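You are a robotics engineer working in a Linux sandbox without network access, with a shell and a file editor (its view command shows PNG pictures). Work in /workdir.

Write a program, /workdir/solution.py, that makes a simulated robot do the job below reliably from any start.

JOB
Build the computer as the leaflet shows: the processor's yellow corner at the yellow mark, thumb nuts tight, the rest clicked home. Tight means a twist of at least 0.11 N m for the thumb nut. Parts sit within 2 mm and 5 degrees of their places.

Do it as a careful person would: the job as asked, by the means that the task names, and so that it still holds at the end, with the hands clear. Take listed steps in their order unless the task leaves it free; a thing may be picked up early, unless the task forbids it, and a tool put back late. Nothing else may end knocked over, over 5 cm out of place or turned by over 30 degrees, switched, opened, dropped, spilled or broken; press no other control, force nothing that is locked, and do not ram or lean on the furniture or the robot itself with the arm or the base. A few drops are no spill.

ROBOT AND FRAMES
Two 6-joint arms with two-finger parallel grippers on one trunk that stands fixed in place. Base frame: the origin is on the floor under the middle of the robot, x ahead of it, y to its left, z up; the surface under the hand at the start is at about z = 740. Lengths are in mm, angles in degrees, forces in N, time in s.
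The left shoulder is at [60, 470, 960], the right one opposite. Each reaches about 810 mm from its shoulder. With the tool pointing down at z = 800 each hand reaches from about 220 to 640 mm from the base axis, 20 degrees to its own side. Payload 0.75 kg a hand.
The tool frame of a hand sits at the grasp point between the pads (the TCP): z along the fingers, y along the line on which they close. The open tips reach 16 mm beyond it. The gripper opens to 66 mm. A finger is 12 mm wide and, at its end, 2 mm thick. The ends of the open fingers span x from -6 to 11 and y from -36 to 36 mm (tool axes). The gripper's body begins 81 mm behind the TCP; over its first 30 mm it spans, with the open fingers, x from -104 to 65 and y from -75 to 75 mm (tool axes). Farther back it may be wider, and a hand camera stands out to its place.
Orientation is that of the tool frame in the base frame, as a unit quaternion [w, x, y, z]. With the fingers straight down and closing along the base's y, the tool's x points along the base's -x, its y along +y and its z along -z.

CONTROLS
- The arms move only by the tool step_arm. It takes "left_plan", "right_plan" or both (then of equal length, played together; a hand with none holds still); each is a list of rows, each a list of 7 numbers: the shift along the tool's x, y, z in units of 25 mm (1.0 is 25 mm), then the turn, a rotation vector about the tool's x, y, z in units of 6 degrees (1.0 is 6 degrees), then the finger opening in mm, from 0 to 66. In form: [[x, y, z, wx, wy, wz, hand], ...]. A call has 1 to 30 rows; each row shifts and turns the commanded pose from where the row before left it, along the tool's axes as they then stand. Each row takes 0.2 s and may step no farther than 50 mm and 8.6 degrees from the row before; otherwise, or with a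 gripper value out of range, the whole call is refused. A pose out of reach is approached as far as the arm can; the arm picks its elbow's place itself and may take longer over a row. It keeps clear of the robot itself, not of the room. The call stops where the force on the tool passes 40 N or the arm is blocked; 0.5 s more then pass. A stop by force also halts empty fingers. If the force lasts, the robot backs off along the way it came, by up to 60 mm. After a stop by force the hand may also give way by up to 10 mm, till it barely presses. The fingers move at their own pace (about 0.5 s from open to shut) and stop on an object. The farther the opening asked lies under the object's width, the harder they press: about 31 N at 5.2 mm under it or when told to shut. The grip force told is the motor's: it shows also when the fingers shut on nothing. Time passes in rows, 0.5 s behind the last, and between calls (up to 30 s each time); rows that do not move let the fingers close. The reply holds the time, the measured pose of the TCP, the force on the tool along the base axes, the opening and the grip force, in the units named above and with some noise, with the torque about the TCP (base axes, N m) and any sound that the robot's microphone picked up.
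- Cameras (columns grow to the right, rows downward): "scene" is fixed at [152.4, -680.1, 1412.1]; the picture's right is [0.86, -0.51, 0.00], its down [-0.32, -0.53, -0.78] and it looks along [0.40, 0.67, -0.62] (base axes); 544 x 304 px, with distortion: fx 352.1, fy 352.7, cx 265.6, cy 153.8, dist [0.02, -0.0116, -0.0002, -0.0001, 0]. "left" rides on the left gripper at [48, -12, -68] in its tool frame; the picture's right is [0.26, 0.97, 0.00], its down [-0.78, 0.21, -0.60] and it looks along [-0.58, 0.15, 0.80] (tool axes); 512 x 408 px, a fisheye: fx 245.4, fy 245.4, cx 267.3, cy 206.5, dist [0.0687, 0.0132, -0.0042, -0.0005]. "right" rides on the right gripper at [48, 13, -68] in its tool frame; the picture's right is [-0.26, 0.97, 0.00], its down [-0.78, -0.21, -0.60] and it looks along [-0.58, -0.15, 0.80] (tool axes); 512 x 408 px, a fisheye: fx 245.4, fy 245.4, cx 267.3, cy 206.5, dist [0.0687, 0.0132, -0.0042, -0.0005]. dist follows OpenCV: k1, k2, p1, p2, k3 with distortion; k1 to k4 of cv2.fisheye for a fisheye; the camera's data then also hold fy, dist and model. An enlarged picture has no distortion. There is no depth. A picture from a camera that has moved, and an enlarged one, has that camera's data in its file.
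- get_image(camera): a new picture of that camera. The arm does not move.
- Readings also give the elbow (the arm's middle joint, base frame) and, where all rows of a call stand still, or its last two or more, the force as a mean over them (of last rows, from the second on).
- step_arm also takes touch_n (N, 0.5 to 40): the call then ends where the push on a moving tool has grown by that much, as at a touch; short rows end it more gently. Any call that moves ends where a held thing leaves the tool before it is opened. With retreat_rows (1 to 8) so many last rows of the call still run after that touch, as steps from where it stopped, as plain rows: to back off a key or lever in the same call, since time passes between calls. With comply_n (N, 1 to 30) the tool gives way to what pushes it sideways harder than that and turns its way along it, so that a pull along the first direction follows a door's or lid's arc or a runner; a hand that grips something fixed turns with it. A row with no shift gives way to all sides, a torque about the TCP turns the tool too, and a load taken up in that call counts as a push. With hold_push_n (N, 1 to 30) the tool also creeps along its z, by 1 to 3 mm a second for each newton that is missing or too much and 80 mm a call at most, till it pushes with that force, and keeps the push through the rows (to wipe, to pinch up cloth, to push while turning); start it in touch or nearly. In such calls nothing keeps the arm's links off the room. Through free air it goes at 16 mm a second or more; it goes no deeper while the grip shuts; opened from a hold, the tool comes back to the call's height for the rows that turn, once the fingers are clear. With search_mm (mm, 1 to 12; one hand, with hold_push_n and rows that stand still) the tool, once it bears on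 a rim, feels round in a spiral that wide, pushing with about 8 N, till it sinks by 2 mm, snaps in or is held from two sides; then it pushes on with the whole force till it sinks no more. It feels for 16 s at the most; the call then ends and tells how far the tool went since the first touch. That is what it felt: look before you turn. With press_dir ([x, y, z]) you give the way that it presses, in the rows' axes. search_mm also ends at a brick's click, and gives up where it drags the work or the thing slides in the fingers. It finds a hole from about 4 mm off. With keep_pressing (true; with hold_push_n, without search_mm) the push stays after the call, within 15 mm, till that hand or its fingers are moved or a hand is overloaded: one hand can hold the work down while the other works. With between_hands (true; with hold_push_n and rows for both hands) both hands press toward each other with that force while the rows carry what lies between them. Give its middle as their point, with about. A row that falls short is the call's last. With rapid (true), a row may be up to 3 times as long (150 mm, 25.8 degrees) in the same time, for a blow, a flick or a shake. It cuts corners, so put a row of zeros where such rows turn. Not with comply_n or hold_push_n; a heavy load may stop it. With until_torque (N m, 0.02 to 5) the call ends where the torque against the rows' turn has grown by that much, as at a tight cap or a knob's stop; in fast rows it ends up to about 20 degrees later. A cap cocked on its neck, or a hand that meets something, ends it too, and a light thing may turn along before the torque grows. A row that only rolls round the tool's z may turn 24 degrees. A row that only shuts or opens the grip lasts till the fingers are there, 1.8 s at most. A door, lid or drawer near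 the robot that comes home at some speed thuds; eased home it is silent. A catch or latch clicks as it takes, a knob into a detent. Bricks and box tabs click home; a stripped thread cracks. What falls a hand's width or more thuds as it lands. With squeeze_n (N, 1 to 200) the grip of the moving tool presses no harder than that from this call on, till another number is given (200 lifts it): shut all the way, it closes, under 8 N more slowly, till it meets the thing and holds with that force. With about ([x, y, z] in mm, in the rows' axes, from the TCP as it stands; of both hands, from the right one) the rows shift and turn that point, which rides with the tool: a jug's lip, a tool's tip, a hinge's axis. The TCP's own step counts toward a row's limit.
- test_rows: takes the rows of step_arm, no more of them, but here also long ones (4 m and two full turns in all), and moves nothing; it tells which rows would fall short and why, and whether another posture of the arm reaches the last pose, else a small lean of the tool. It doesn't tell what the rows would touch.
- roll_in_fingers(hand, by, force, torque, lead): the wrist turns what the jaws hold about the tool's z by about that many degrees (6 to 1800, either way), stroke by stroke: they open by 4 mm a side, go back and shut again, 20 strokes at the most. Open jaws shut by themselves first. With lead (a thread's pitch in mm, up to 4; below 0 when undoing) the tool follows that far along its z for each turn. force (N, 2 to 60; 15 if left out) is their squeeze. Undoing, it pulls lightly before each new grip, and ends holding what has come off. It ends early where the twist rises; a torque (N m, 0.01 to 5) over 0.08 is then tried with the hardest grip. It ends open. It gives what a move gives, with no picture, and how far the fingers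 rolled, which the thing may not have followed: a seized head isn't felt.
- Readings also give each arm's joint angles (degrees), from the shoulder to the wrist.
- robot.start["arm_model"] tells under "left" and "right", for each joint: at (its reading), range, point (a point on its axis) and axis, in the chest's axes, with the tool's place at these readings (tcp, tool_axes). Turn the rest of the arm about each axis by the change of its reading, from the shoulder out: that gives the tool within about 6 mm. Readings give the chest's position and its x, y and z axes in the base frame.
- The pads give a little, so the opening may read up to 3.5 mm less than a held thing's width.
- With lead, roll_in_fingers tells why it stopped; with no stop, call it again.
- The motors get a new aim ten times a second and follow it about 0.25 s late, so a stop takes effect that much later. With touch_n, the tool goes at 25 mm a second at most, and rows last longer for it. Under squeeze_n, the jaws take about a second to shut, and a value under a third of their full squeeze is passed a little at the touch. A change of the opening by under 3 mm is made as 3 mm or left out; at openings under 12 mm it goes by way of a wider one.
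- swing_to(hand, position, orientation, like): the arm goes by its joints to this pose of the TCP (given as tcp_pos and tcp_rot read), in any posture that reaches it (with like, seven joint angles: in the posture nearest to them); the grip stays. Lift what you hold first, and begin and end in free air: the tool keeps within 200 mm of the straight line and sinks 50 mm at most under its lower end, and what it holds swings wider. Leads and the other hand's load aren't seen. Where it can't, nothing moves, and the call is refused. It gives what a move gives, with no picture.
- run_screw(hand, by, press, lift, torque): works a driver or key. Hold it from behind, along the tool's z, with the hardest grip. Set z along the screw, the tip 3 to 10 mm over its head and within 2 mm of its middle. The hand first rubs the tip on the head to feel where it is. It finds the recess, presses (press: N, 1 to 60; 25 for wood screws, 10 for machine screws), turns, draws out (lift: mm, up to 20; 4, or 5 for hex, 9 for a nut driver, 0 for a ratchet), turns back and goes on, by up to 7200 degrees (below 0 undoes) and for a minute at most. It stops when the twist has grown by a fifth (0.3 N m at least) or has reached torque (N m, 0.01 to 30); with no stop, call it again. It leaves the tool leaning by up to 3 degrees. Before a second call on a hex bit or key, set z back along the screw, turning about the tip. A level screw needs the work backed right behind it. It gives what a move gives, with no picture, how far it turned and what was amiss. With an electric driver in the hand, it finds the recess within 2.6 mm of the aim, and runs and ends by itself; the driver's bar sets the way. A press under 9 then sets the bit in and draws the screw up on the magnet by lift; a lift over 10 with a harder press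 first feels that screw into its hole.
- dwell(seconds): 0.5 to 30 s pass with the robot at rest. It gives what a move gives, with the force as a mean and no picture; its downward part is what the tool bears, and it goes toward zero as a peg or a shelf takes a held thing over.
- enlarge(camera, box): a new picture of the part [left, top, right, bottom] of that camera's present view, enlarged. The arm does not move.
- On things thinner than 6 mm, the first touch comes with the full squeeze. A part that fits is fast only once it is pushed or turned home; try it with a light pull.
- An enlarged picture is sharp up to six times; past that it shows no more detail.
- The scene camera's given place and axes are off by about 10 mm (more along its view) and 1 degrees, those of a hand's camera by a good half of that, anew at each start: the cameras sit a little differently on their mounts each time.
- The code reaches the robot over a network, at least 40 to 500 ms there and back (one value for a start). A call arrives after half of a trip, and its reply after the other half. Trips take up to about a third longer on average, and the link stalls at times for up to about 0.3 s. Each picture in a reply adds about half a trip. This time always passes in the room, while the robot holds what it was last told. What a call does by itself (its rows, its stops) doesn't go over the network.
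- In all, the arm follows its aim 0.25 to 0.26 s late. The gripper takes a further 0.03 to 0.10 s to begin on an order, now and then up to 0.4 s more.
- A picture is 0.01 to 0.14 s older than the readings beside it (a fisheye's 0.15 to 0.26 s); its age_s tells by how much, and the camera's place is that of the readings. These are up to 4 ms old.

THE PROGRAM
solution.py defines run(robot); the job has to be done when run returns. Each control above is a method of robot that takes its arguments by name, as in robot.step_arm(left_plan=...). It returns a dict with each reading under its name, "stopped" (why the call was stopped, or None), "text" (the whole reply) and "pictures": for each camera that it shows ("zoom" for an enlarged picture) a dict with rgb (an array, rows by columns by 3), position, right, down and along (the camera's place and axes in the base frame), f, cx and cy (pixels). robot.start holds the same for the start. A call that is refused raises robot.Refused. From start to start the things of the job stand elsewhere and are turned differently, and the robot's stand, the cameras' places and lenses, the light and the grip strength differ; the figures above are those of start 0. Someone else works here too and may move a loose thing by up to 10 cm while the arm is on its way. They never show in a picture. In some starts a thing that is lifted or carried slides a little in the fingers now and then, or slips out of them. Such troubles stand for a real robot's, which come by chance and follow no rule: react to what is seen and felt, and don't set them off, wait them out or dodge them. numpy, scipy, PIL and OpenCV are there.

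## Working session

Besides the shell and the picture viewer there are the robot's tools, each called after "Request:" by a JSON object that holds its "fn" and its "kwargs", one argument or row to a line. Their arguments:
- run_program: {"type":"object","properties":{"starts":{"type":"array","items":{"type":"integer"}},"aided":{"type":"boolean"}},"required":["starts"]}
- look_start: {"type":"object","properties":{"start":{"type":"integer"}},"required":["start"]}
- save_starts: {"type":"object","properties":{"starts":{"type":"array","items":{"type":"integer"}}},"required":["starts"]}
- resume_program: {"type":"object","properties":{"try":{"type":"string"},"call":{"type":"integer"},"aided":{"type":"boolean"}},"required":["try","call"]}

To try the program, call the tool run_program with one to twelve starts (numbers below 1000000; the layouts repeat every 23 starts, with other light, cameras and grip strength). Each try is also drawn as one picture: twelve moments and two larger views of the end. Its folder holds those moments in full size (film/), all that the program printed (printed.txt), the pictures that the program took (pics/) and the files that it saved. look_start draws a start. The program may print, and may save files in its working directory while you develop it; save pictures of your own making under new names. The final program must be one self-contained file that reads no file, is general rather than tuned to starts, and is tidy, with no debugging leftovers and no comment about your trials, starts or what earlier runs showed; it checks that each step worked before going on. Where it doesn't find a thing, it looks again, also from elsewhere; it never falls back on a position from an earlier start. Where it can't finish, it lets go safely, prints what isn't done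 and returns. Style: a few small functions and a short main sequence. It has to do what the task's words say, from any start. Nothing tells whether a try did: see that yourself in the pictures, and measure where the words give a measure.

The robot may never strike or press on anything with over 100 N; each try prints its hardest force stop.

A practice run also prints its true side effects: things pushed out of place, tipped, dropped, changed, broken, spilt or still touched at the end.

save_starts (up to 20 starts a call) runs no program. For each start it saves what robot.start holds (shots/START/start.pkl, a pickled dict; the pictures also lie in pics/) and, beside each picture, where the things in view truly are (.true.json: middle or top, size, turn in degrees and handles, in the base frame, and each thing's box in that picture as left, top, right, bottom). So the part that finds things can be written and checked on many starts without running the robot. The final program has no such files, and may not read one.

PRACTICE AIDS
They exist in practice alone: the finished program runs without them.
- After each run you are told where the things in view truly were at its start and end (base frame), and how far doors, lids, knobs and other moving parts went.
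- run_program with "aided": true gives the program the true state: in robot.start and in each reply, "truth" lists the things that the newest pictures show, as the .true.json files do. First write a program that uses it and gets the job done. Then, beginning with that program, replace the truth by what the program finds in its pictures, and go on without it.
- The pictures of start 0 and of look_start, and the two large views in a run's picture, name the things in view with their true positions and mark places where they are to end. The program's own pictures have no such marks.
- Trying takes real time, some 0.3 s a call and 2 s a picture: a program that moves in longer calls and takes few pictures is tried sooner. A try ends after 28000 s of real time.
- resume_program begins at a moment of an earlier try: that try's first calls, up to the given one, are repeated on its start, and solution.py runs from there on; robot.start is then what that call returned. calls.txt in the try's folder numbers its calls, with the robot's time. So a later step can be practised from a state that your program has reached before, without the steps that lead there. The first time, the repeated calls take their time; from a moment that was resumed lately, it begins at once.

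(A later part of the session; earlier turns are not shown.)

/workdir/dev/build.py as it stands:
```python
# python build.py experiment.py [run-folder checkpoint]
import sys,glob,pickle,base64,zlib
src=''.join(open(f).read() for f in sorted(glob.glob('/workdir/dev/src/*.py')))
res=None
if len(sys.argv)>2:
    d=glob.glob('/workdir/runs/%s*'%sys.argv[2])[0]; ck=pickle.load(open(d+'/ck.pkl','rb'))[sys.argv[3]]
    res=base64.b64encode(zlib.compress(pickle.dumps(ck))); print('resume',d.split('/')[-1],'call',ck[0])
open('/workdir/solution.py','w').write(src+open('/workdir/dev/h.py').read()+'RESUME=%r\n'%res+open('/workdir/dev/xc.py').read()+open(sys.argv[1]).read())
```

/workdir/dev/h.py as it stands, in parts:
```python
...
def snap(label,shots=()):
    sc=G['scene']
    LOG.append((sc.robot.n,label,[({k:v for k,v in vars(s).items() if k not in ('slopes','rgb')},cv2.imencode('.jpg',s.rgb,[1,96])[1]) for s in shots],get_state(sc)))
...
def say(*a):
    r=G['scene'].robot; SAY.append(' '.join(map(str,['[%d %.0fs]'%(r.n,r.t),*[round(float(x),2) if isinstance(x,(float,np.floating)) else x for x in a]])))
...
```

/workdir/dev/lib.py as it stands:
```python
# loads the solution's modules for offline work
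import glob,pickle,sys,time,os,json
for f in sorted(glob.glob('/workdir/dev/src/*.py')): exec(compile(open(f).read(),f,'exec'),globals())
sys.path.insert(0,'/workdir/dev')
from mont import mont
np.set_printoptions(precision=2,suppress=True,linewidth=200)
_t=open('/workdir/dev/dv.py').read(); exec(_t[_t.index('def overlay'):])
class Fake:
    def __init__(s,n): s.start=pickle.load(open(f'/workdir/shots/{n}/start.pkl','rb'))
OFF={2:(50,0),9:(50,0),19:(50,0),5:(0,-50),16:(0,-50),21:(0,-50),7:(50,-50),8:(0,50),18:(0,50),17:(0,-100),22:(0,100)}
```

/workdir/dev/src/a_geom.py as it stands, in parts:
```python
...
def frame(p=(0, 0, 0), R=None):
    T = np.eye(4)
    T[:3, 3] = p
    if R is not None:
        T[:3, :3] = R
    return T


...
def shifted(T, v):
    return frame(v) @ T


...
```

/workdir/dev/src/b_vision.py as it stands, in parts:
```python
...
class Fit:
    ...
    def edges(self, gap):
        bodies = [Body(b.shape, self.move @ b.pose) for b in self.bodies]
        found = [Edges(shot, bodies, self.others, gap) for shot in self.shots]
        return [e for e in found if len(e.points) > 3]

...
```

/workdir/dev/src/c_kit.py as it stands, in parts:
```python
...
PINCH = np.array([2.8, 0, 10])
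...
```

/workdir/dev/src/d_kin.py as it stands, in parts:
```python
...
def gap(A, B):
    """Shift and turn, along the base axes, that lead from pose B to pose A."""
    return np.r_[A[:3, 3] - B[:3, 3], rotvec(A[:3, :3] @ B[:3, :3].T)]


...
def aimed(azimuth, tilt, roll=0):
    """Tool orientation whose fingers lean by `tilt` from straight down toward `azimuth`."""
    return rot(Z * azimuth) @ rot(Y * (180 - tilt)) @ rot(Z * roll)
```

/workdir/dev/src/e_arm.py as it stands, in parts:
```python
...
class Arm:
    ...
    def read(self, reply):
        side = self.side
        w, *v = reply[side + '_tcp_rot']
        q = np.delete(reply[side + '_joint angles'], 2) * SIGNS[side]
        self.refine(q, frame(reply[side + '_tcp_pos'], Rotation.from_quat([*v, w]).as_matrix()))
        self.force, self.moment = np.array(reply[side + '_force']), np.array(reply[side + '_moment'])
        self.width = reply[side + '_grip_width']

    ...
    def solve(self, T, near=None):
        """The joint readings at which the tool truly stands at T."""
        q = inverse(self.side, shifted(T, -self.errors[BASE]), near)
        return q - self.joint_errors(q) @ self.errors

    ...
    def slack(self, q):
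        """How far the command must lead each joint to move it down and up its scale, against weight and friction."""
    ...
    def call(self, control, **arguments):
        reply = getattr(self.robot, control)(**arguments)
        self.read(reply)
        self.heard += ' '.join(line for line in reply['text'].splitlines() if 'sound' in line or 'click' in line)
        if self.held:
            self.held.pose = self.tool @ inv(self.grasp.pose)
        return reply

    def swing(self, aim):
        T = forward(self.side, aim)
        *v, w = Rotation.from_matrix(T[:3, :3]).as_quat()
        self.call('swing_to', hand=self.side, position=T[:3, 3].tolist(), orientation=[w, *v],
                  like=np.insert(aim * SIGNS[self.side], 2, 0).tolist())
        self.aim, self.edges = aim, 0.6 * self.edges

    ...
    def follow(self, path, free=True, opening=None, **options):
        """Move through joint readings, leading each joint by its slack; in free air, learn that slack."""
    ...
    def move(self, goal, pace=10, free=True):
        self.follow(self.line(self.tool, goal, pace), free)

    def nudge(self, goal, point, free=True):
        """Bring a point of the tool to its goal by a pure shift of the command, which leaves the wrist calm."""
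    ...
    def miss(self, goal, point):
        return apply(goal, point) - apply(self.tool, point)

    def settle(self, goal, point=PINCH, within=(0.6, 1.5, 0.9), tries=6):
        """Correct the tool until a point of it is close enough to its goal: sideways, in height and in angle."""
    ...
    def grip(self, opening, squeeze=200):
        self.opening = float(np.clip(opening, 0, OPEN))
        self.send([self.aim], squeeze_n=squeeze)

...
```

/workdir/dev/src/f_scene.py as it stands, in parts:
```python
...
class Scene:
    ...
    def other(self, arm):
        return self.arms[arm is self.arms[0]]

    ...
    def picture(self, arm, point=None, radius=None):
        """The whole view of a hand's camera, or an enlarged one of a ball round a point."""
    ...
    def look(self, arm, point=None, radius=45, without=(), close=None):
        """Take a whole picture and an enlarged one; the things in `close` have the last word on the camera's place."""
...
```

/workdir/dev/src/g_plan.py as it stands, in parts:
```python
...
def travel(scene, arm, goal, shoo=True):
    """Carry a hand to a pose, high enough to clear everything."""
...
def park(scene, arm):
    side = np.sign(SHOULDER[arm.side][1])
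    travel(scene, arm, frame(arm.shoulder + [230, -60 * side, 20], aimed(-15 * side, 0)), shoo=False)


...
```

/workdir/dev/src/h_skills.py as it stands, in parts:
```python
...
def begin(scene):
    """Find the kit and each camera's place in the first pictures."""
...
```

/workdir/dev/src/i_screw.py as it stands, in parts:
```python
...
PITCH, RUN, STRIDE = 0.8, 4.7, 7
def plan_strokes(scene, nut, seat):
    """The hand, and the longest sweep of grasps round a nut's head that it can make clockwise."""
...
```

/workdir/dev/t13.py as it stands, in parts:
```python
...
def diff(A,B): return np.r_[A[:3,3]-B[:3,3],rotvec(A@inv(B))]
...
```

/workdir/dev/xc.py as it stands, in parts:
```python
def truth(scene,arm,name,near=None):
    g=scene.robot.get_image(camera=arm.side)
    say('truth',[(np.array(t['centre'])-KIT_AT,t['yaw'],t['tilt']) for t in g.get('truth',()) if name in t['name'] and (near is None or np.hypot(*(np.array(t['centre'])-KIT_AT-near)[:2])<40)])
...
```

```bash
cd /workdir; tail -n +9 runs/029*/say.txt | cut -c1-200
```

```text
[24 60s] motherboard left 0.29 [ 12.12  88.1   24.51   0.   165.     0.  ] 15.0 0
[27 66s] build 0.6 [ 0.1   0.17  0.01  0.   -0.   -0.05]
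[33 74s] pick look 0.85 [ 50.27 290.3   11.96  -0.46  -0.09  -0.12]
[36 78s] pick look 0.82 [ 50.21 290.79  11.91  -0.36  -0.15  -0.16]
[37 83s] at grasp True [-0.49 -0.09 -0.68 -0.11  0.04 -0.17]
[38 84s] gripped 23.8 [-0.5  -0.05 -0.86 -0.13  0.06 -0.12] [-1.9 -0.3  2.1]
[41 86s] lifted True 23.8 [-0.01  0.31 -0.44 -0.01  0.02 -0.06] [ 49.03 291.59  33.61  -0.2    0.34  -0.17] [ 0.2 -0.1 -4.9]
[48 95s] sight True True [-3.01 -1.41 25.84  0.07 -0.03 -0.43] [-2.4  -1.58 24.54  0.28  0.03 -0.53]
[51 104s]  settled True [ 0.29  0.33 -0.99  0.04 -0.   -0.05]
[55 104s] sight True True [ 0.23  0.37 16.29  0.01 -0.02 -0.06] [ 1.85  0.48 18.11 -0.05 -0.25 -0.12]
[59 113s]  settled False [ 0.83 -1.22  1.29 -0.33 -0.36 -0.7 ]
[63 113s] sight True True [ 1.03 -0.88 18.35 -0.31 -0.4  -0.64] [ 0.67 -0.76 18.13 -0.21 -0.36 -0.72]
[67 123s]  settled False [-0.78  0.37 -0.65  0.1   0.13 -0.03]
[71 123s] sight True True [-1.54 -0.17 17.23  0.04  0.17 -0.01] [-0.9  -0.33 17.46  0.    0.2  -0.03]
[72 128s]   lower [-0.86 -0.11 14.17] [-4.2  3.4 -2.1]
[73 129s]   lower [ 0.76 -0.9  13.34] [-1.7  0.6 -2.8]
[74 130s]   lower [ 1.14 -0.55 14.87] [-3.4  3.5 -2.7]
[75 132s]   lower [ 1.57 -1.08 15.26] [ 0.7 -0.8 -3.1]
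[76 133s]   lower [-0.2  -0.01 11.86] [ 2.1 -0.8 -3.2]
[77 134s]   lower [ 0.07 -0.37 11.96] [-1.8  2.  -2.6]
[78 135s]   lower [ 0.62 -0.91 10.12] [ 0.9  0.5 -0.3]
[79 136s]   lower [-0.21  0.71  5.94] [ 3.2 -1.5 -2.9]
[80 137s]   lower [ 0.65 -0.16  4.46] [-0.6  0.3 -3. ]
[81 138s]   lower [-0.53  0.18  0.1 ] [ 2.3  0.8 -2.8]
[85 138s] sight True True [-0.71  0.1  -0.02 -0.43 -0.05 -0.11] [-0.47  0.32  0.39 -0.36 -0.14 -0.13]
[90 148s] released 0.66 [44.72 41.22 18.04  0.06  0.14 -0.2 ]
[91 152s] checkpoint board
[91 152s] thumb nut right 0.04 [ -2.7   -0.72  45.5  178.46  23.49   0.  ] 0.0 0
[95 162s] build 0.73 [-0.78  0.53  0.01 -0.01 -0.    0.22]
[101 173s] pick look 0.79 [-120.07   30.83    0.04    0.07   -0.33   -3.54]
[104 178s] pick look 0.56 [-120.21   31.78    0.07    0.24   -0.68   -3.66]
[109 187s] at grasp True [ 0.08  0.61  0.92 -0.08  0.04  0.06]
[110 188s] gripped 16.5 [ 0.36  1.14  0.8  -0.06  0.12  0.13] [-3.5 -3.3  1.3]
[113 191s] lifted True 16.5 [ 0.15  0.49  0.13 -1.37 -0.29 -0.94] [-119.39   31.69   24.71   -1.21   -0.72   -4.7 ] [-1.  -0.5 -1. ]
[120 198s] sight True True [ 1.68 -3.13 23.49  0.34 -0.16 -0.34] [ 1.32 -3.12 23.05  0.31  0.3  -0.27]
[121 204s]  settled True [ 0.87 -0.32  0.85 -0.14  0.11 -0.15]
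[125 204s] sight True True [ 0.4  -0.94 16.17 -0.08 -0.13 -0.5 ] [ 0.39 -0.93 16.21 -0.11  0.24 -0.44]
[126 209s]   lower [ 1.51  1.61 14.26] [-0.6 -1.   0.3]
[127 210s]   lower [ 0.41  0.86 11.38] [0.3 1.5 1. ]
[128 211s]   lower [-1.01 -0.41 10.43] [ 1.8  1.3 -0.2]
[129 213s]   lower [ 0.09  0.16 10.65] [ 0.  -0.4  0.4]
[130 214s]   lower [ 0.56  0.64 10.39] [ 0.  -0.4  0.2]
[131 215s]   lower [-0.42 -0.3  10.23] [-0.5 -1.2  0.4]
[132 216s]   lower [-0.31  0.38  9.85] [-0.4  0.1 -0.4]
[133 217s]   lower [-0.33  0.25  9.78] [-0.3  0.4 -0.3]
[134 218s]   lower [1.01 0.81 9.89] [0.3 0.5 0.6]
[135 220s]   lower [-0.17 -0.35  8.02] [0.7 0.5 0.6]
[136 221s]   lower [0.12 0.08 6.25] [0.5 1.  0.4]
[137 222s]   lower [ 0.11 -0.08  3.79] [0.3 1.6 8.5]
[138 223s]   lower [ 0.11 -0.09  3.81] [-3.  -3.1  6.8]
[139 224s]   lower [ 0.11 -0.09  3.82] [-5.1 -5.2  7.4]
[140 225s]   lower [0.12 0.02 3.84] [-5.7 -5.5  9.8]
[144 225s] sight True True [ 0.37 -0.55  3.87  0.38 -0.62  0.19] [ 0.67 -0.56  4.47  0.37 -0.36  0.22]
[149 235s] released 0.74 [-44.98 -49.7   24.77  -0.05   0.1   -0.07]
[150 239s] checkpoint on6
[150 239s] strokes right 182 0.0
[160 265s] 175 [1.74 1.68 1.11] [-0.84  0.4   0.35] [ 0.09 -0.08  0.06] [ 0.4  1.2 -5.5] 16.5 [([455.0, -70.0, 794.0], 100.0, 0)]
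[169 288s] 350 [ 0.59 -0.97  2.55] [-2.06  0.43 -0.36] [-0.07 -0.1   0.04] [2.6 2.1 0.4] 16.5 [([455.0, -70.0, 793.0], -74.0, 0)]
[174 305s] 525 [ 2.13 -0.23  1.86] [-0.98  0.3  -0.17] [ 0.02 -0.02  0.08] [ 1.2  1.7 -3. ] 16.2 [([455.0, -70.0, 793.0], 111.0, 0)]
[177 319s] 700 [-1.93  0.5   1.1 ] [-0.23  0.65  1.45] [-0.03  0.06  0.08] [1.6 1.5 0.1] 16.5 [([455.0, -70.0, 793.0], -64.0, 0)]
[180 334s] 875 [-1.05  1.15  0.54] [-0.49  0.76  0.95] [-0.01  0.    0.06] [ 2.4  2.5 -0.2] 16.5 [([455.0, -70.0, 792.0], 122.0, 0)]
[183 349s] 1050 [0.24 1.5  0.82] [-1.57  1.03  1.08] [-0.01  0.    0.05] [ 4.3  4.8 -0.6] 16.5 [([455.0, -71.0, 792.0], -51.0, 0)]
[186 363s] 1225 [-1.95  0.86  0.16] [-0.25  0.9   0.37] [0.07 0.04 0.04] [1.4 1.4 0. ] 16.5 [([455.0, -71.0, 792.0], 136.0, 0)]
[189 378s] 1400 [-1.13  1.85 -0.43] [-0.44  1.28 -0.32] [-0.05  0.02  0.07] [ 2.3  2.3 -0.3] 16.2 [([455.0, -71.0, 791.0], -39.0, 0)]
[192 392s] 1575 [-0.8  1.4  0.4] [-0.78  1.23  0.73] [-0.06  0.09  0.04] [4.6 3.8 0.3] 16.5 [([455.0, -71.0, 791.0], 146.0, 0)]
[195 407s] 1750 [-0.93  0.36  0.18] [-0.86  0.98  0.41] [0.08 0.02 0.05] [ 2.7  2.1 -1. ] 16.5 [([455.0, -71.0, 790.0], -30.0, 0)]
[198 422s] 1925 [-0.52  1.28  0.19] [-0.3   1.24  0.34] [-0.03 -0.01  0.03] [4.  3.6 0.9] 16.5 [([455.0, -71.0, 790.0], 157.0, 0)]
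[201 436s] 2100 [ 1.4   1.62 -0.08] [-2.54  1.07  0.26] [-0.04  0.    0.01] [5.8 4.8 1.2] 16.5 [([455.0, -71.0, 790.0], -15.0, 0)]
[204 450s] 2275 [-0.61  0.72 -0.06] [-1.59  1.34 -0.09] [0.01 0.05 0.17] [3.3 3.  0.1] 16.2 [([455.0, -71.0, 789.0], -130.0, 0)]
[207 465s] 2450 [-0.45 -0.41  1.1 ] [-1.4   1.46  1.64] [ 0.02 -0.05  0.15] [ 3.8  1.9 -1.6] 16.2 [([455.0, -71.0, 789.0], -132.0, 0)]
[210 471s] checkpoint nut6
[210 471s] thumb nut left 0.55 [ -7.17   1.92  44.59 168.77 -22.22  45.22] 30.0 0
[214 480s] build 0.73 [ 0.38 -1.87  0.    0.    0.    0.11]
[221 497s] pick look 0.76 [-119.96  135.05   -0.02    0.54   -0.18   -3.36]
[224 502s] pick look 0.74 [-120.09  134.99   -0.02    0.61   -0.2    -3.53]
[227 508s] at grasp True [ 0.11  0.34 -0.11  0.21  0.26  0.28]
[228 510s] gripped 16.2 [0.93 0.38 0.72 0.33 0.12 0.45] [-1.8  0.4  0.1]
[231 512s] lifted True 16.2 [ 1.35  1.09 -0.06  1.16 -0.22  0.25] [-118.71  134.73   25.95    1.79   -0.62   -3.25] [-0.8 -0.4 -1. ]
[238 521s] sight True True [ 2.63 -1.96 24.25 -0.59 -0.8  -0.09] [ 2.8  -2.05 24.73 -0.78 -0.77 -0.12]
[243 532s]  settled False [-1.64 -0.7  -1.6   0.03  0.27 -0.38]
[247 532s] sight True True [-2.27 -2.62 13.62 -0.16  0.16 -0.61] [-1.84 -2.56 14.48 -0.19  0.07 -0.59]
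[251 540s]  settled False [-0.84 -1.3   0.48 -0.06  0.07  0.15]
[255 540s] sight True True [-1.98 -3.32 15.43 -0.18  0.06 -0.62] [-1.55 -3.42 15.69 -0.26  0.04 -0.6 ]
[259 549s]  settled False [ 0.58 -1.3   2.57 -0.03 -0.09  0.11]
[263 549s] sight True True [-0.08 -3.8  17.6  -0.54 -0.91 -0.67] [-0.46 -3.59 17.97 -0.26  0.   -0.68]
[267 558s]  settled False [ 0.95 -0.13  1.96 -0.07 -0.05 -0.11]
[268 559s]   lower [ 1.08 -0.73 17.23] [ 2.2 -1.  -0.3]
[269 560s]   lower [ 1.09 -1.19 17.08] [ 3.6 -2.3 -1. ]
[270 561s]   lower [-2.01  0.79 11.44] [ 4.2 -3.1 -1.3]
[271 562s]   lower [-1.06  0.02 10.65] [ 2.3 -2.6 -0.6]
[272 564s]   lower [ 0.52  1.03 11.1 ] [ 2.2 -1.8 -0.4]
[273 565s]   lower [-0.15  0.15 11.22] [ 0.9  0.7 -0.8]
[274 566s]   lower [ 0.82 -2.15 11.39] [-3.7  1.8 -0.2]
[275 567s]   lower [ 0.37 -2.26 13.76] [-2.1  2.7 -0.4]
[276 568s]   lower [-0.57  1.08 10.3 ] [ 4.2 -3.  -1.3]
[277 569s]   lower [ 1.09  0.09 11.29] [ 3.1 -1.8 -1. ]
[278 570s]   lower [-0.4   1.52  8.8 ] [ 3.4 -2.3 -1.1]
[279 572s]   lower [0.29 0.87 6.4 ] [ 2.7 -0.7  2.8]
[280 573s]   lower [0.73 1.82 3.47] [ 1.6 -1.5  4.2]
[281 574s]   lower [0.67 1.72 3.48] [-3.6  2.9  1.7]
[282 575s]   lower [0.89 1.66 3.28] [-10.8   8.6   6.2]
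[283 576s]   lower [0.99 1.57 3.19] [-14.4   9.7   9.3]
[287 576s] sight True True [ 0.67 -0.46  4.78 -0.36 -0.3   0.2 ] [ 0.58 -0.43  4.18 -0.11  0.11  0.18]
[292 586s] released 0.77 [135.05 130.15  22.22   0.06   0.14  -0.17]
[293 589s] checkpoint on4
[293 589s] strokes left 91 45.0
[305 618s] 84 [-0.43 -1.56  1.49] [-17.01 -22.01  -0.85] [-0.07 -0.12  0.1 ] [ 4.1  2.1 -0.7] 16.5 []
[311 638s] 168 [0.73 1.54 0.39] [-0.3  -1.79  0.21] [0.05 0.   0.04] [-3.5  1.4  0.9] 0.0 []
[314 644s] checkpoint nut4
[314 644s] end
```

```bash
cd /workdir/dev; sed -n 293,308p ../runs/029*/calls.txt; cat > x3.py <<'E'
def experiment(scene):
    nut=scene.parts[4]; seat=scene.end
    arm, sweep = plan_strokes(scene, nut, seat)
    arm.opening = 32
    travel(scene, arm, shifted(sweep[len(sweep) // 2], 30 * Z))
    snap('screw', scene.look(arm, nut.middle, 35))
    arm.move(shifted(sweep[len(sweep) // 2], RUN * Z), 5)
    lift=RUN*Z; o=scene.other(arm)
    back = [arm.solve(shifted(tool, lift), arm.q) for tool in sweep[:len(sweep) // 2][::-1]]
    arm.follow(back + back[-1:], opening=32)
    arm.settle(shifted(sweep[0], lift), within=(1, 1.5, 2))
    arm.grip(0); say('q',arm.q,arm.aim)
    for k,tool in enumerate(sweep):
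        arm.follow([arm.solve(shifted(tool, lift - Z), arm.q)]*2, False)
        say(k,gap(arm.tool,shifted(tool,lift)),arm.force,arm.moment,arm.q,arm.aim-arm.q)
        if k%4==0: snap('s%d'%k,[scene.picture(o,nut.middle,70)])
E
python build.py x3.py 029 on4
```

```text
293 589.3 s dwell
294 591.3 s step_arm
295 592.6 s swing_to
296 599.5 s step_arm
297 600.6 s step_arm
298 601.1 s get_image
299 602.0 s enlarge
300 604.9 s step_arm
301 607.7 s step_arm
302 608.9 s step_arm
303 616.0 s step_arm
304 618.0 s step_arm
305 618.5 s get_image
306 625.9 s step_arm
307 627.0 s step_arm
308 628.1 s step_arm
resume 029_start52 call 293
```

Request:
{"fn": "resume_program", "kwargs": {
  "try": "029_start52",
  "call": 293,
  "aided": true
}}

```text
start 52: the program ran to its end; ended at 634 s after 28 calls; force stops 0; side effects: pc nut0 is still touched; picture: runs/030_start52/film.png
truly, at the start (base frame, mm): green motherboard middle [550.0, 270.0, 775.0], turned -90.0 degrees; processor middle [385.0, 190.0, 760.0], turned -90.0 degrees; copper cooler middle [385.0, 310.0, 766.0], turned -90.0 degrees; thumb nut middle [380.0, 115.0, 769.0], turned -90.0 degrees; thumb nut middle [380.0, 63.0, 769.0], turned -90.0 degrees; thumb nut middle [380.0, 11.0, 769.0], turned -90.0 degrees; thumb nut middle [318.0, -50.0, 753.0], turned -169.0 degrees; cooler fan middle [380.0, -110.0, 755.0], turned -90.0 degrees; purple heat sink middle [365.0, -205.0, 755.0], turned -90.0 degrees; memory stick middle [590.0, -215.0, 768.0], turned -90.0 degrees; memory stick middle [590.0, -260.0, 768.0], turned -90.0 degrees; graphics card middle [480.0, -338.0, 787.0], turned -90.0 degrees; sound card middle [415.0, -341.0, 780.0], turned -90.0 degrees; teal drive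 middle [610.0, -320.0, 798.0], turned -90.0 degrees; teal drive middle [610.0, -380.0, 798.0], turned -90.0 degrees; green power button middle [360.0, -310.0, 761.0], turned -90.0 degrees
truly, at the end (base frame, mm): green motherboard middle [544.0, 20.0, 781.0], turned -90.0 degrees; processor middle [385.0, 190.0, 760.0], turned -90.0 degrees; copper cooler middle [385.0, 310.0, 766.0], turned -90.0 degrees; thumb nut middle [634.0, 110.0, 794.0], turned -171.0 degrees; thumb nut middle [455.0, -71.0, 789.0], turned -132.0 degrees; thumb nut middle [316.0, -49.0, 753.0], turned 137.0 degrees; cooler fan middle [380.0, -110.0, 755.0], turned -90.0 degrees; purple heat sink middle [365.0, -205.0, 755.0], turned -90.0 degrees; memory stick middle [590.0, -215.0, 768.0], turned -90.0 degrees; memory stick middle [590.0, -260.0, 768.0], turned -90.0 degrees; graphics card middle [480.0, -338.0, 787.0], turned -90.0 degrees; sound card middle [415.0, -341.0, 780.0], turned -90.0 degrees; teal drive middle [610.0, -320.0, 798.0], turned -90.0 degrees; teal drive middle [610.0, -380.0, 798.0], turned -90.0 degrees; green power button middle [360.0, -310.0, 761.0], turned -90.0 degrees; computer frame middle [545.0, -21.0, 764.0], turned -90.0 degrees
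```

```bash
cd /workdir; cat runs/030*/say.txt | cut -c1-220; cd dev; python vw.py 030 '[1,2,3,4]' 2 1.1 z
```

```text
[304 612s] q [-43.09  66.18  35.94  43.99  60.47 -79.83] [-43.44  63.63  36.04  44.65  59.97 -80.34]
[305 614s] 0 [ 0.33 -0.25  0.13  0.07 -0.23 -0.11] [-1.2  1.4  0.3] [0.04 0.09 0.01] [-43.13  66.24  36.11  44.3   60.15 -80.02] [-0.28 -0.8  -0.08  0.38 -0.2  -0.41]
[307 616s] 1 [ 0.21  0.38  0.07 -0.09 -0.15  0.33] [ 3.3 -3.  -0.1] [-0.04  0.02  0.03] [-42.19  60.87  46.92  45.39  51.12 -78.7 ] [ 0.33 -2.58  0.1   0.46 -0.53  0.46]
[308 617s] 2 [ 0.24  0.66  0.25  0.09 -0.04  0.2 ] [ 3.  -3.2  0.7] [0.02 0.02 0.04] [-41.02  57.04  54.57  45.89  42.97 -75.11] [ 0.31 -2.55  0.1   0.53 -0.64  0.11]
[309 618s] 3 [-0.17  1.33  0.06 -0.06 -0.15  0.26] [ 2.8 -2.7 -1. ] [0.15 0.14 0.07] [-39.64  53.98  60.86  45.98  35.04 -70.93] [ 0.29 -2.34 -0.44 -0.28 -0.35  0.76]
[310 620s] 4 [-0.1   1.32  0.19 -0.01 -0.11  0.42] [ 1.6 -1.9 -0.4] [0.11 0.03 0.09] [-38.12  51.91  64.99  43.87  28.24 -64.02] [ 0.33 -2.41 -0.27 -0.39 -0.63  0.87]
[312 622s] 5 [-0.15  1.52  0.29 -0.17 -0.09  0.07] [ 1.4 -1.2 -0.6] [0.18 0.01 0.05] [-36.26  50.24  68.37  38.19  21.37 -53.01] [ 0.19 -2.26 -0.58 -0.25 -0.17  0.5 ]
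[313 623s] 6 [0.19 1.45 0.17 0.12 0.05 0.03] [-0.5 -0.1  0. ] [0.25 0.04 0.06] [-34.42  49.42  69.92  26.06  16.71 -35.34] [ 0.2  -2.41 -0.18  0.27 -0.72 -0.28]
[314 625s] 7 [ 0.2   1.45  0.01  0.04 -0.06  0.34] [-2.6  0.6  0.4] [0.18 0.19 0.  ] [-32.58  49.    70.88   7.26  13.74 -11.34] [ 0.28 -2.42 -0.28 -1.09 -0.63  1.29]
[315 627s] 8 [ 0.07  1.43 -0.11  0.16  0.1   0.02] [-6.2  2.6  2.6] [ 0.17 -0.06  0.01] [-30.56  49.13  70.53 -17.12  14.72  18.78] [ 0.2  -0.53 -0.86 -0.35 -0.55  0.24]
[317 629s] 9 [ 0.53  1.37 -0.11  0.11  0.25  0.08] [-6.3  3.2  2.3] [ 0.22 -0.04  0.05] [-28.62  49.87  68.99 -33.53  18.81  40.47] [ 0.17 -0.64 -0.59 -0.82 -0.67  0.79]
[318 631s] 10 [ 0.5   1.63 -0.12 -0.09  0.04  0.14] [-6.2  3.3  3.7] [0.2  0.04 0.01] [-26.79  50.95  66.96 -43.2   24.04  55.4 ] [ 0.15 -0.55 -0.94 -0.05 -0.15 -0.02]
[319 632s] 11 [ 0.55  1.69 -0.04 -0.08  0.16 -0.19] [-5.   2.5  2.2] [ 0.19 -0.13  0.01] [-25.02  52.83  63.11 -47.09  31.19  64.5 ] [ 0.05 -0.68 -0.61 -0.2  -0.59 -0.1 ]
[320 633s] 12 [ 0.55  1.54 -0.17  0.07  0.2   0.46] [-3.8  0.4  1.1] [-0.02 -0.01  0.03] [-23.71  55.05  58.57 -47.98  37.85  69.7 ] [ 0.23 -0.52 -0.89 -0.7   0.05  0.77]
[321 633s] end
```

View /workdir/v/a.png

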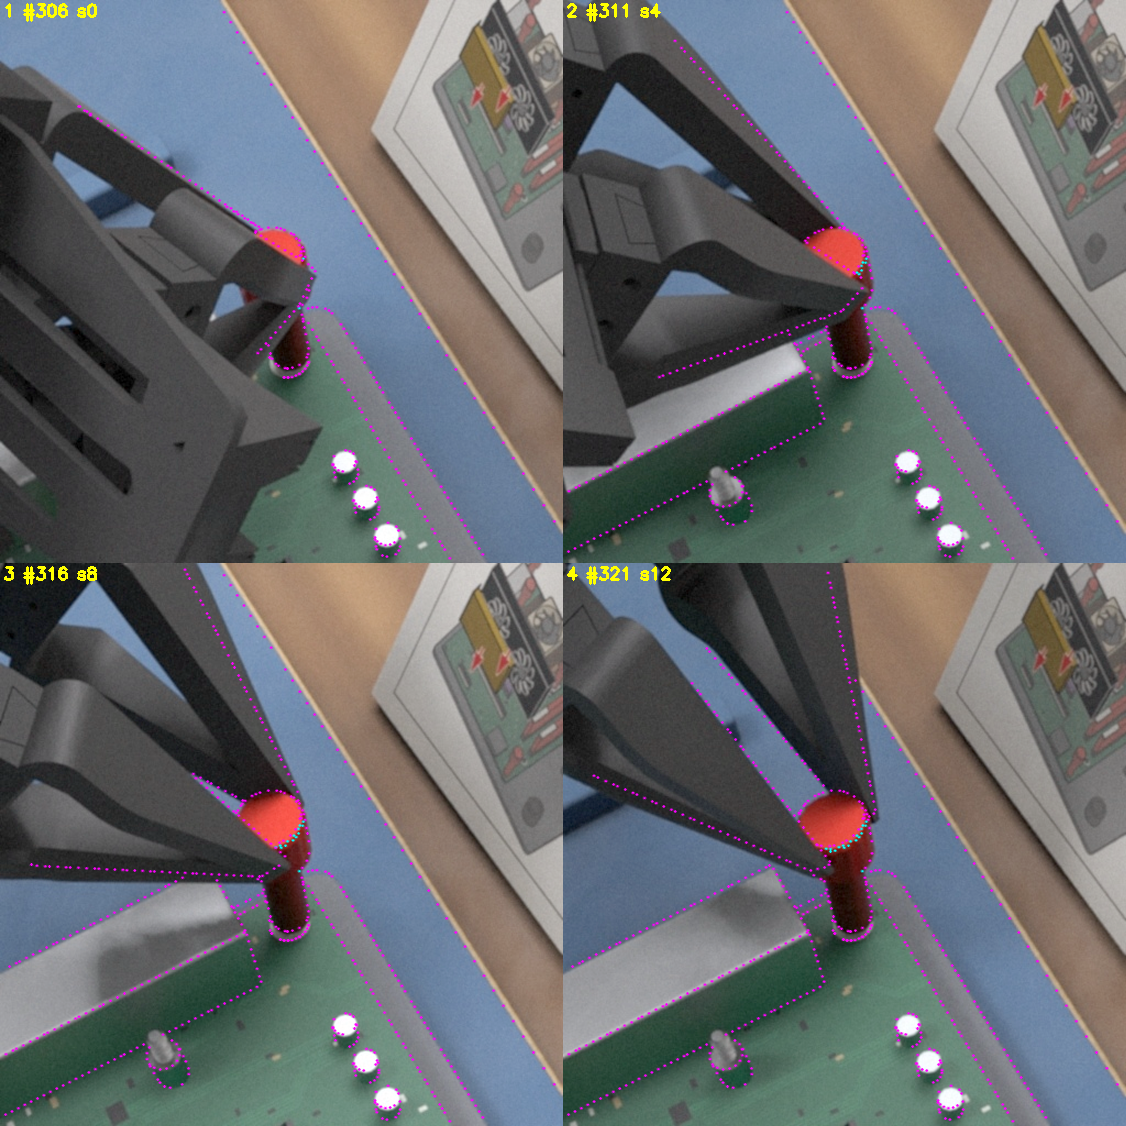

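```bash
cd /workdir/dev; cat > x3.py <<'E'
def experiment(scene):
    nut=scene.parts[4]; seat=scene.end; arm=scene.arms[0]
    def pose(az,tilt): R=aimed(az,tilt,0); return frame(seat[:3,3]+41*Z-R@PINCH,R)
    arm.opening = 32
    travel(scene, arm, shifted(pose(-30,35), 30 * Z))
    scene.look(arm, nut.middle, 35)
    arm.move(pose(-30,35), 5)
    def path(a,b,tilt,lim):
        az=np.linspace(a,b,200); Q=np.array([arm.solve(pose(x,tilt)) for x in az])
        s=np.r_[0,np.cumsum(np.maximum((np.abs(np.diff(Q,axis=0))/lim).max(1),np.abs(np.diff(az))/7.4))]
        n=int(s[-1])+1
        return [arm.solve(pose(x,tilt)) for x in np.r_[np.interp(np.linspace(0,s[-1],n+1)[1:],s,az),b]]
    def tell(l,T,n):
        g=scene.robot.get_image(camera='right')
        say(l,n,arm.miss(T,PINCH),arm.force,arm.moment[2],arm.width,[(t['centre'],t['yaw']) for t in g['truth'] if 'nut' in t['name'] and t['centre'][0]>600])
    arm.follow(path(-30,3,35,3))
    for tilt,lim in ((35,2),(35,3),(35,4.5),(35,7),(35,11),(45,3),(45,6),(45,11)):
        arm.move(pose(3,tilt),5); arm.settle(pose(3,tilt),within=(1,1.5,2),tries=3)
        p=path(3,-65,tilt,lim); arm.follow(p,False,opening=0); tell('fwd %d %d'%(tilt,lim),pose(-65,tilt),len(p))
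        p=path(-65,3,tilt,lim); arm.follow(p,True,opening=32); tell('back',pose(3,tilt),len(p))
E
python build.py x3.py 029 on4
```

```text
resume 029_start52 call 293
```

Request:
{"fn": "resume_program", "kwargs": {
  "try": "029_start52",
  "call": 293,
  "aided": true
}}

```text
start 52: the program ran to its end; ended at 760 s after 55 calls; force stops 0; side effects: none; picture: runs/031_start52/film.png
truly, at the start (base frame, mm): green motherboard middle [550.0, 270.0, 775.0], turned -90.0 degrees; processor middle [385.0, 190.0, 760.0], turned -90.0 degrees; copper cooler middle [385.0, 310.0, 766.0], turned -90.0 degrees; thumb nut middle [380.0, 115.0, 769.0], turned -90.0 degrees; thumb nut middle [380.0, 63.0, 769.0], turned -90.0 degrees; thumb nut middle [380.0, 11.0, 769.0], turned -90.0 degrees; thumb nut middle [318.0, -50.0, 753.0], turned -169.0 degrees; cooler fan middle [380.0, -110.0, 755.0], turned -90.0 degrees; purple heat sink middle [365.0, -205.0, 755.0], turned -90.0 degrees; memory stick middle [590.0, -215.0, 768.0], turned -90.0 degrees; memory stick middle [590.0, -260.0, 768.0], turned -90.0 degrees; graphics card middle [480.0, -338.0, 787.0], turned -90.0 degrees; sound card middle [415.0, -341.0, 780.0], turned -90.0 degrees; teal drive middle [610.0, -320.0, 798.0], turned -90.0 degrees; teal drive middle [610.0, -380.0, 798.0], turned -90.0 degrees; green power button middle [360.0, -310.0, 761.0], turned -90.0 degrees
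truly, at the end (base frame, mm): green motherboard middle [543.0, 20.0, 781.0], turned -89.0 degrees; processor middle [385.0, 190.0, 760.0], turned -90.0 degrees; copper cooler middle [385.0, 310.0, 766.0], turned -90.0 degrees; thumb nut middle [633.0, 110.0, 793.0], turned 76.0 degrees; thumb nut middle [380.0, 63.0, 769.0], turned -90.0 degrees; thumb nut middle [454.0, -72.0, 789.0], turned -132.0 degrees; thumb nut middle [316.0, -49.0, 753.0], turned 137.0 degrees; cooler fan middle [380.0, -110.0, 755.0], turned -90.0 degrees; purple heat sink middle [365.0, -205.0, 755.0], turned -90.0 degrees; memory stick middle [590.0, -215.0, 768.0], turned -90.0 degrees; memory stick middle [590.0, -260.0, 768.0], turned -90.0 degrees; graphics card middle [480.0, -338.0, 787.0], turned -90.0 degrees; sound card middle [415.0, -341.0, 780.0], turned -90.0 degrees; teal drive middle [610.0, -320.0, 798.0], turned -90.0 degrees; teal drive middle [610.0, -380.0, 798.0], turned -90.0 degrees; green power button middle [360.0, -310.0, 761.0], turned -90.0 degrees
```

```bash
cd /workdir; cat runs/031*/say.txt | cut -c1-220
```

```text
[305 624s] fwd 35 2 56 [-0.03 -2.13  0.89] [-7.5  4.3  2.4] 0.06 16.5 [([633.0, 110.0, 794.0], -159.0)]
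[308 638s] back 56 [ 0.34 -0.86  1.44] [-3.   2.9  0. ] 0.02 31.6 [([633.0, 110.0, 794.0], -159.0)]
[312 651s] fwd 35 3 38 [-0.23 -1.17  0.92] [-4.8  1.8 -0.3] 0.04 16.5 [([633.0, 110.0, 794.0], 132.0)]
[315 661s] back 38 [ 0.14 -0.46 -0.77] [-3.9  2.2  0.8] -0.03 32.4 [([633.0, 110.0, 794.0], 132.0)]
[318 670s] fwd 35 4 26 [-0.04 -1.51  0.39] [-1.7 -1.  -2.2] 0.03 16.5 [([633.0, 110.0, 794.0], 65.0)]
[320 677s] back 26 [ 1.15  0.37 -0.29] [-3.2  2.9  0.1] -0.04 32.4 [([633.0, 110.0, 794.0], 65.0)]
[323 684s] fwd 35 7 17 [-0.39 -0.82  0.51] [-0.7  0.1 -0.9] 0.06 16.5 [([633.0, 110.0, 794.0], -5.0)]
[325 690s] back 17 [ 1.42 -0.42  0.32] [-3.   2.7  0.7] -0.04 31.6 [([633.0, 110.0, 794.0], -5.0)]
[328 696s] fwd 35 11 12 [-0.58 -0.97 -0.06] [-3.8  1.9  0.1] 0.03 16.5 [([634.0, 110.0, 793.0], -76.0)]
[330 700s] back 12 [-0.22 -0.63  0.82] [-3.6  2.8  0.4] -0.04 32.4 [([634.0, 110.0, 793.0], -76.0)]
[335 718s] fwd 45 3 51 [ 0.16 -1.02 -0.56] [-7.   4.6  2.8] 0.02 16.5 [([633.0, 110.0, 793.0], -142.0)]
[338 731s] back 51 [ 0.41 -0.64  0.58] [-2.2  2.3  1.2] -0.04 32.4 [([633.0, 110.0, 793.0], -142.0)]
[341 740s] fwd 45 6 26 [-0.06 -1.3   0.07] [-5.6  3.   1.7] 0.01 16.5 [([633.0, 110.0, 793.0], 150.0)]
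[343 747s] back 26 [ 0.69  0.03 -0.14] [-3.4  2.5  0.8] -0.02 32.4 [([633.0, 110.0, 793.0], 150.0)]
[346 754s] fwd 45 11 16 [ 0.13 -0.61 -0.07] [-4.5  3.1 -0.4] 0.05 16.2 [([633.0, 110.0, 793.0], 76.0)]
[348 759s] back 16 [ 0.51  0.69 -0.53] [-2.9  1.8  0. ] -0.05 32.4 [([633.0, 110.0, 793.0], 76.0)]
[348 759s] end
```

```bash
cd /workdir/dev; cat > x3.py <<'E'
def experiment(scene):
    nut=scene.parts[4]; seat=scene.end
    arm, sweep = plan_strokes(scene, nut, seat)
    for a in scene.arms: a.read(scene.robot.start)
    say(scene.robot.start['text'])
    say(arm.q,gap(arm.tool,shifted(sweep[0],RUN*Z)),arm.width,arm.force)
    for k in range(2):
        snap('s',[scene.picture(scene.arms[1],nut.middle,70)]); truth(scene,scene.arms[1],'nut',nut.middle)
        if k==0:
            arm.opening=32
            arm.swing(arm.solve(shifted(sweep[0],RUN*Z))+arm.slack(arm.q).mean(0))
            arm.settle(shifted(sweep[0],RUN*Z),within=(1,1.5,2))
            path=[arm.solve(shifted(tool, RUN*Z - Z), arm.q) for tool in sweep + sweep[-1:]]
            say(np.array(path))
            arm.follow(path, False, opening=0)
            say(arm.q,gap(arm.tool,shifted(sweep[-1],RUN*Z)),arm.width,arm.force)
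E
python build.py x3.py 029 on4
```

```text
resume 029_start52 call 293
```

Request:
{"fn": "resume_program", "kwargs": {
  "try": "029_start52",
  "call": 302,
  "aided": true
}}

```text
start 52: the program ran to its end; ended at 624 s after 8 calls; force stops 0; side effects: pc nut0 is still touched; picture: runs/032_start52/film.png
truly, at the start (base frame, mm): green motherboard middle [550.0, 270.0, 775.0], turned -90.0 degrees; processor middle [385.0, 190.0, 760.0], turned -90.0 degrees; copper cooler middle [385.0, 310.0, 766.0], turned -90.0 degrees; thumb nut middle [380.0, 115.0, 769.0], turned -90.0 degrees; thumb nut middle [380.0, 63.0, 769.0], turned -90.0 degrees; thumb nut middle [380.0, 11.0, 769.0], turned -90.0 degrees; thumb nut middle [318.0, -50.0, 753.0], turned -169.0 degrees; cooler fan middle [380.0, -110.0, 755.0], turned -90.0 degrees; purple heat sink middle [365.0, -205.0, 755.0], turned -90.0 degrees; memory stick middle [590.0, -215.0, 768.0], turned -90.0 degrees; memory stick middle [590.0, -260.0, 768.0], turned -90.0 degrees; graphics card middle [480.0, -338.0, 787.0], turned -90.0 degrees; sound card middle [415.0, -341.0, 780.0], turned -90.0 degrees; teal drive middle [610.0, -320.0, 798.0], turned -90.0 degrees; teal drive middle [610.0, -380.0, 798.0], turned -90.0 degrees; green power button middle [360.0, -310.0, 761.0], turned -90.0 degrees
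truly, at the end (base frame, mm): green motherboard middle [552.0, 30.0, 781.0], turned -91.0 degrees; processor middle [385.0, 190.0, 760.0], turned -90.0 degrees; copper cooler middle [385.0, 310.0, 766.0], turned -90.0 degrees; thumb nut middle [643.0, 118.0, 794.0], turned -169.0 degrees; thumb nut middle [380.0, 63.0, 769.0], turned -90.0 degrees; thumb nut middle [461.0, -60.0, 789.0], turned -133.0 degrees; thumb nut middle [316.0, -49.0, 753.0], turned 137.0 degrees; cooler fan middle [380.0, -110.0, 755.0], turned -90.0 degrees; purple heat sink middle [365.0, -205.0, 755.0], turned -90.0 degrees; memory stick middle [590.0, -215.0, 768.0], turned -90.0 degrees; memory stick middle [590.0, -260.0, 768.0], turned -90.0 degrees; graphics card middle [480.0, -338.0, 787.0], turned -90.0 degrees; sound card middle [415.0, -341.0, 780.0], turned -90.0 degrees; teal drive middle [610.0, -320.0, 798.0], turned -90.0 degrees; teal drive middle [610.0, -380.0, 798.0], turned -90.0 degrees; green power button middle [360.0, -310.0, 761.0], turned -90.0 degrees
```

```bash
cd /workdir; cat runs/032*/say.txt | grep -v "^right\|^chest" | cut -c1-220
```

```text
[293 0s] time_s: 608.9
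left_tcp_pos: [625.7, 106.2, 818.4]
left_tcp_rot: [0.373, -0.161, 0.913, 0.046]
left_force: [-3.1, 4.1, 1.6]
left_moment: [-0.02, -0.04, -0.03]
left_grip_width: 32.4
left_grasp_force: 0.0
left_joint angles: [43.1, 66.6, 0.0, 35.4, -43.8, 60.7, 79.4]
left_elbow: [278.0, 266.3, 1024.3]
left joints allow a turn about the tool's z of: [250.0, -90.0]
[293 0s] [-43.08  66.58  35.45  43.8   60.77 -79.4 ] [ 0.29  1.05 -1.13  0.27  0.26  0.09] 32.4 [-3.1  4.1  1.6]
[295 0s] truth [(array([134., 130.,  46.]), -89.0, 0)]
[297 613s] [[ -43.15   66.33   35.99   44.04   60.27  -79.93]
 [ -42.23   60.87   47.03   45.25   50.92  -78.35]
 [ -41.08   57.08   54.71   45.87   42.68  -75.1 ]
 [ -39.72   54.23   60.48   45.5    35.08  -70.28]
 [ -38.16   52.1    64.8    43.34   28.04  -63.26]
 [ -36.43   50.57   67.89   37.85   21.7   -52.62]
 [ -34.58   49.61   69.84   26.32   16.57  -35.74]
 [ -32.65   49.18   70.71    6.24   13.76  -10.19]
 [ -30.71   49.28   70.51  -17.31   14.46   18.84]
 [ -28.81   49.91   69.23  -34.12   18.33   41.07]
 [ -27.     51.08   66.85  137.04  -26.96 -124.8 ]
 [ -25.33   52.83   63.31  133.07  -33.6  -115.78]
 [ -23.84   55.22   58.47  131.72  -40.86 -109.71]
 [ -23.84   55.22   58.47  131.72  -40.86 -109.71]]
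[299 623s] [ -22.74   55.12   58.31  131.89  -40.44 -110.2 ] [ 8.87 11.    1.32 -0.12 -0.29  1.65] 16.2 [ 4.   0.  -0.2]
[301 623s] truth [(array([143., 138.,  46.]), -169.0, 0)]
[301 623s] end
```

```bash
cd /workdir/dev; sed -i 's/arm.solve(shifted(tool, lift), arm.q)/arm.solve(shifted(tool, lift))/; s/arm.solve(shifted(tool, lift - Z), arm.q)/arm.solve(shifted(tool, lift - Z))/' src/i_screw.py; cat > x2.py <<'E'
def experiment(scene):
    rng=np.random.default_rng(0); rec=[]
    begin(scene)
    for arm,s in zip(scene.arms,(-1,1)):
        for j,(p,az,tilt) in enumerate((((-45,-50*s,140),40*s,0),((110,-90*s,110),35*s,35))):
            T0=frame(p,aimed(az,tilt)); travel(scene,arm,T0)
            def note(k): rec.append((arm.side,j,k,arm.aim.copy(),arm.q.copy(),arm.force.copy(),arm.moment.copy(),arm.slack(arm.q)-arm.edges,arm.edges.copy()))
            note('start')
            for i in range(4):
                T=shifted(T0,rng.normal(size=3)*[1.5,1.5,0])
                arm.move(shifted(T,12*Z)); note('move'); arm.move(T,4); note('move')
                for k in range(9):
                    if k>=3: T=shifted(T,-1.5*Z)
                    arm.nudge(T,np.zeros(3)); note(tuple(gap(arm.tool,T)))
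                arm.call('dwell',seconds=1); note('dwell')
        park(scene,arm)
    pickle.dump(rec,open('rec.pkl','wb'))
E
python build.py x2.py
```

```text
(no output)
```

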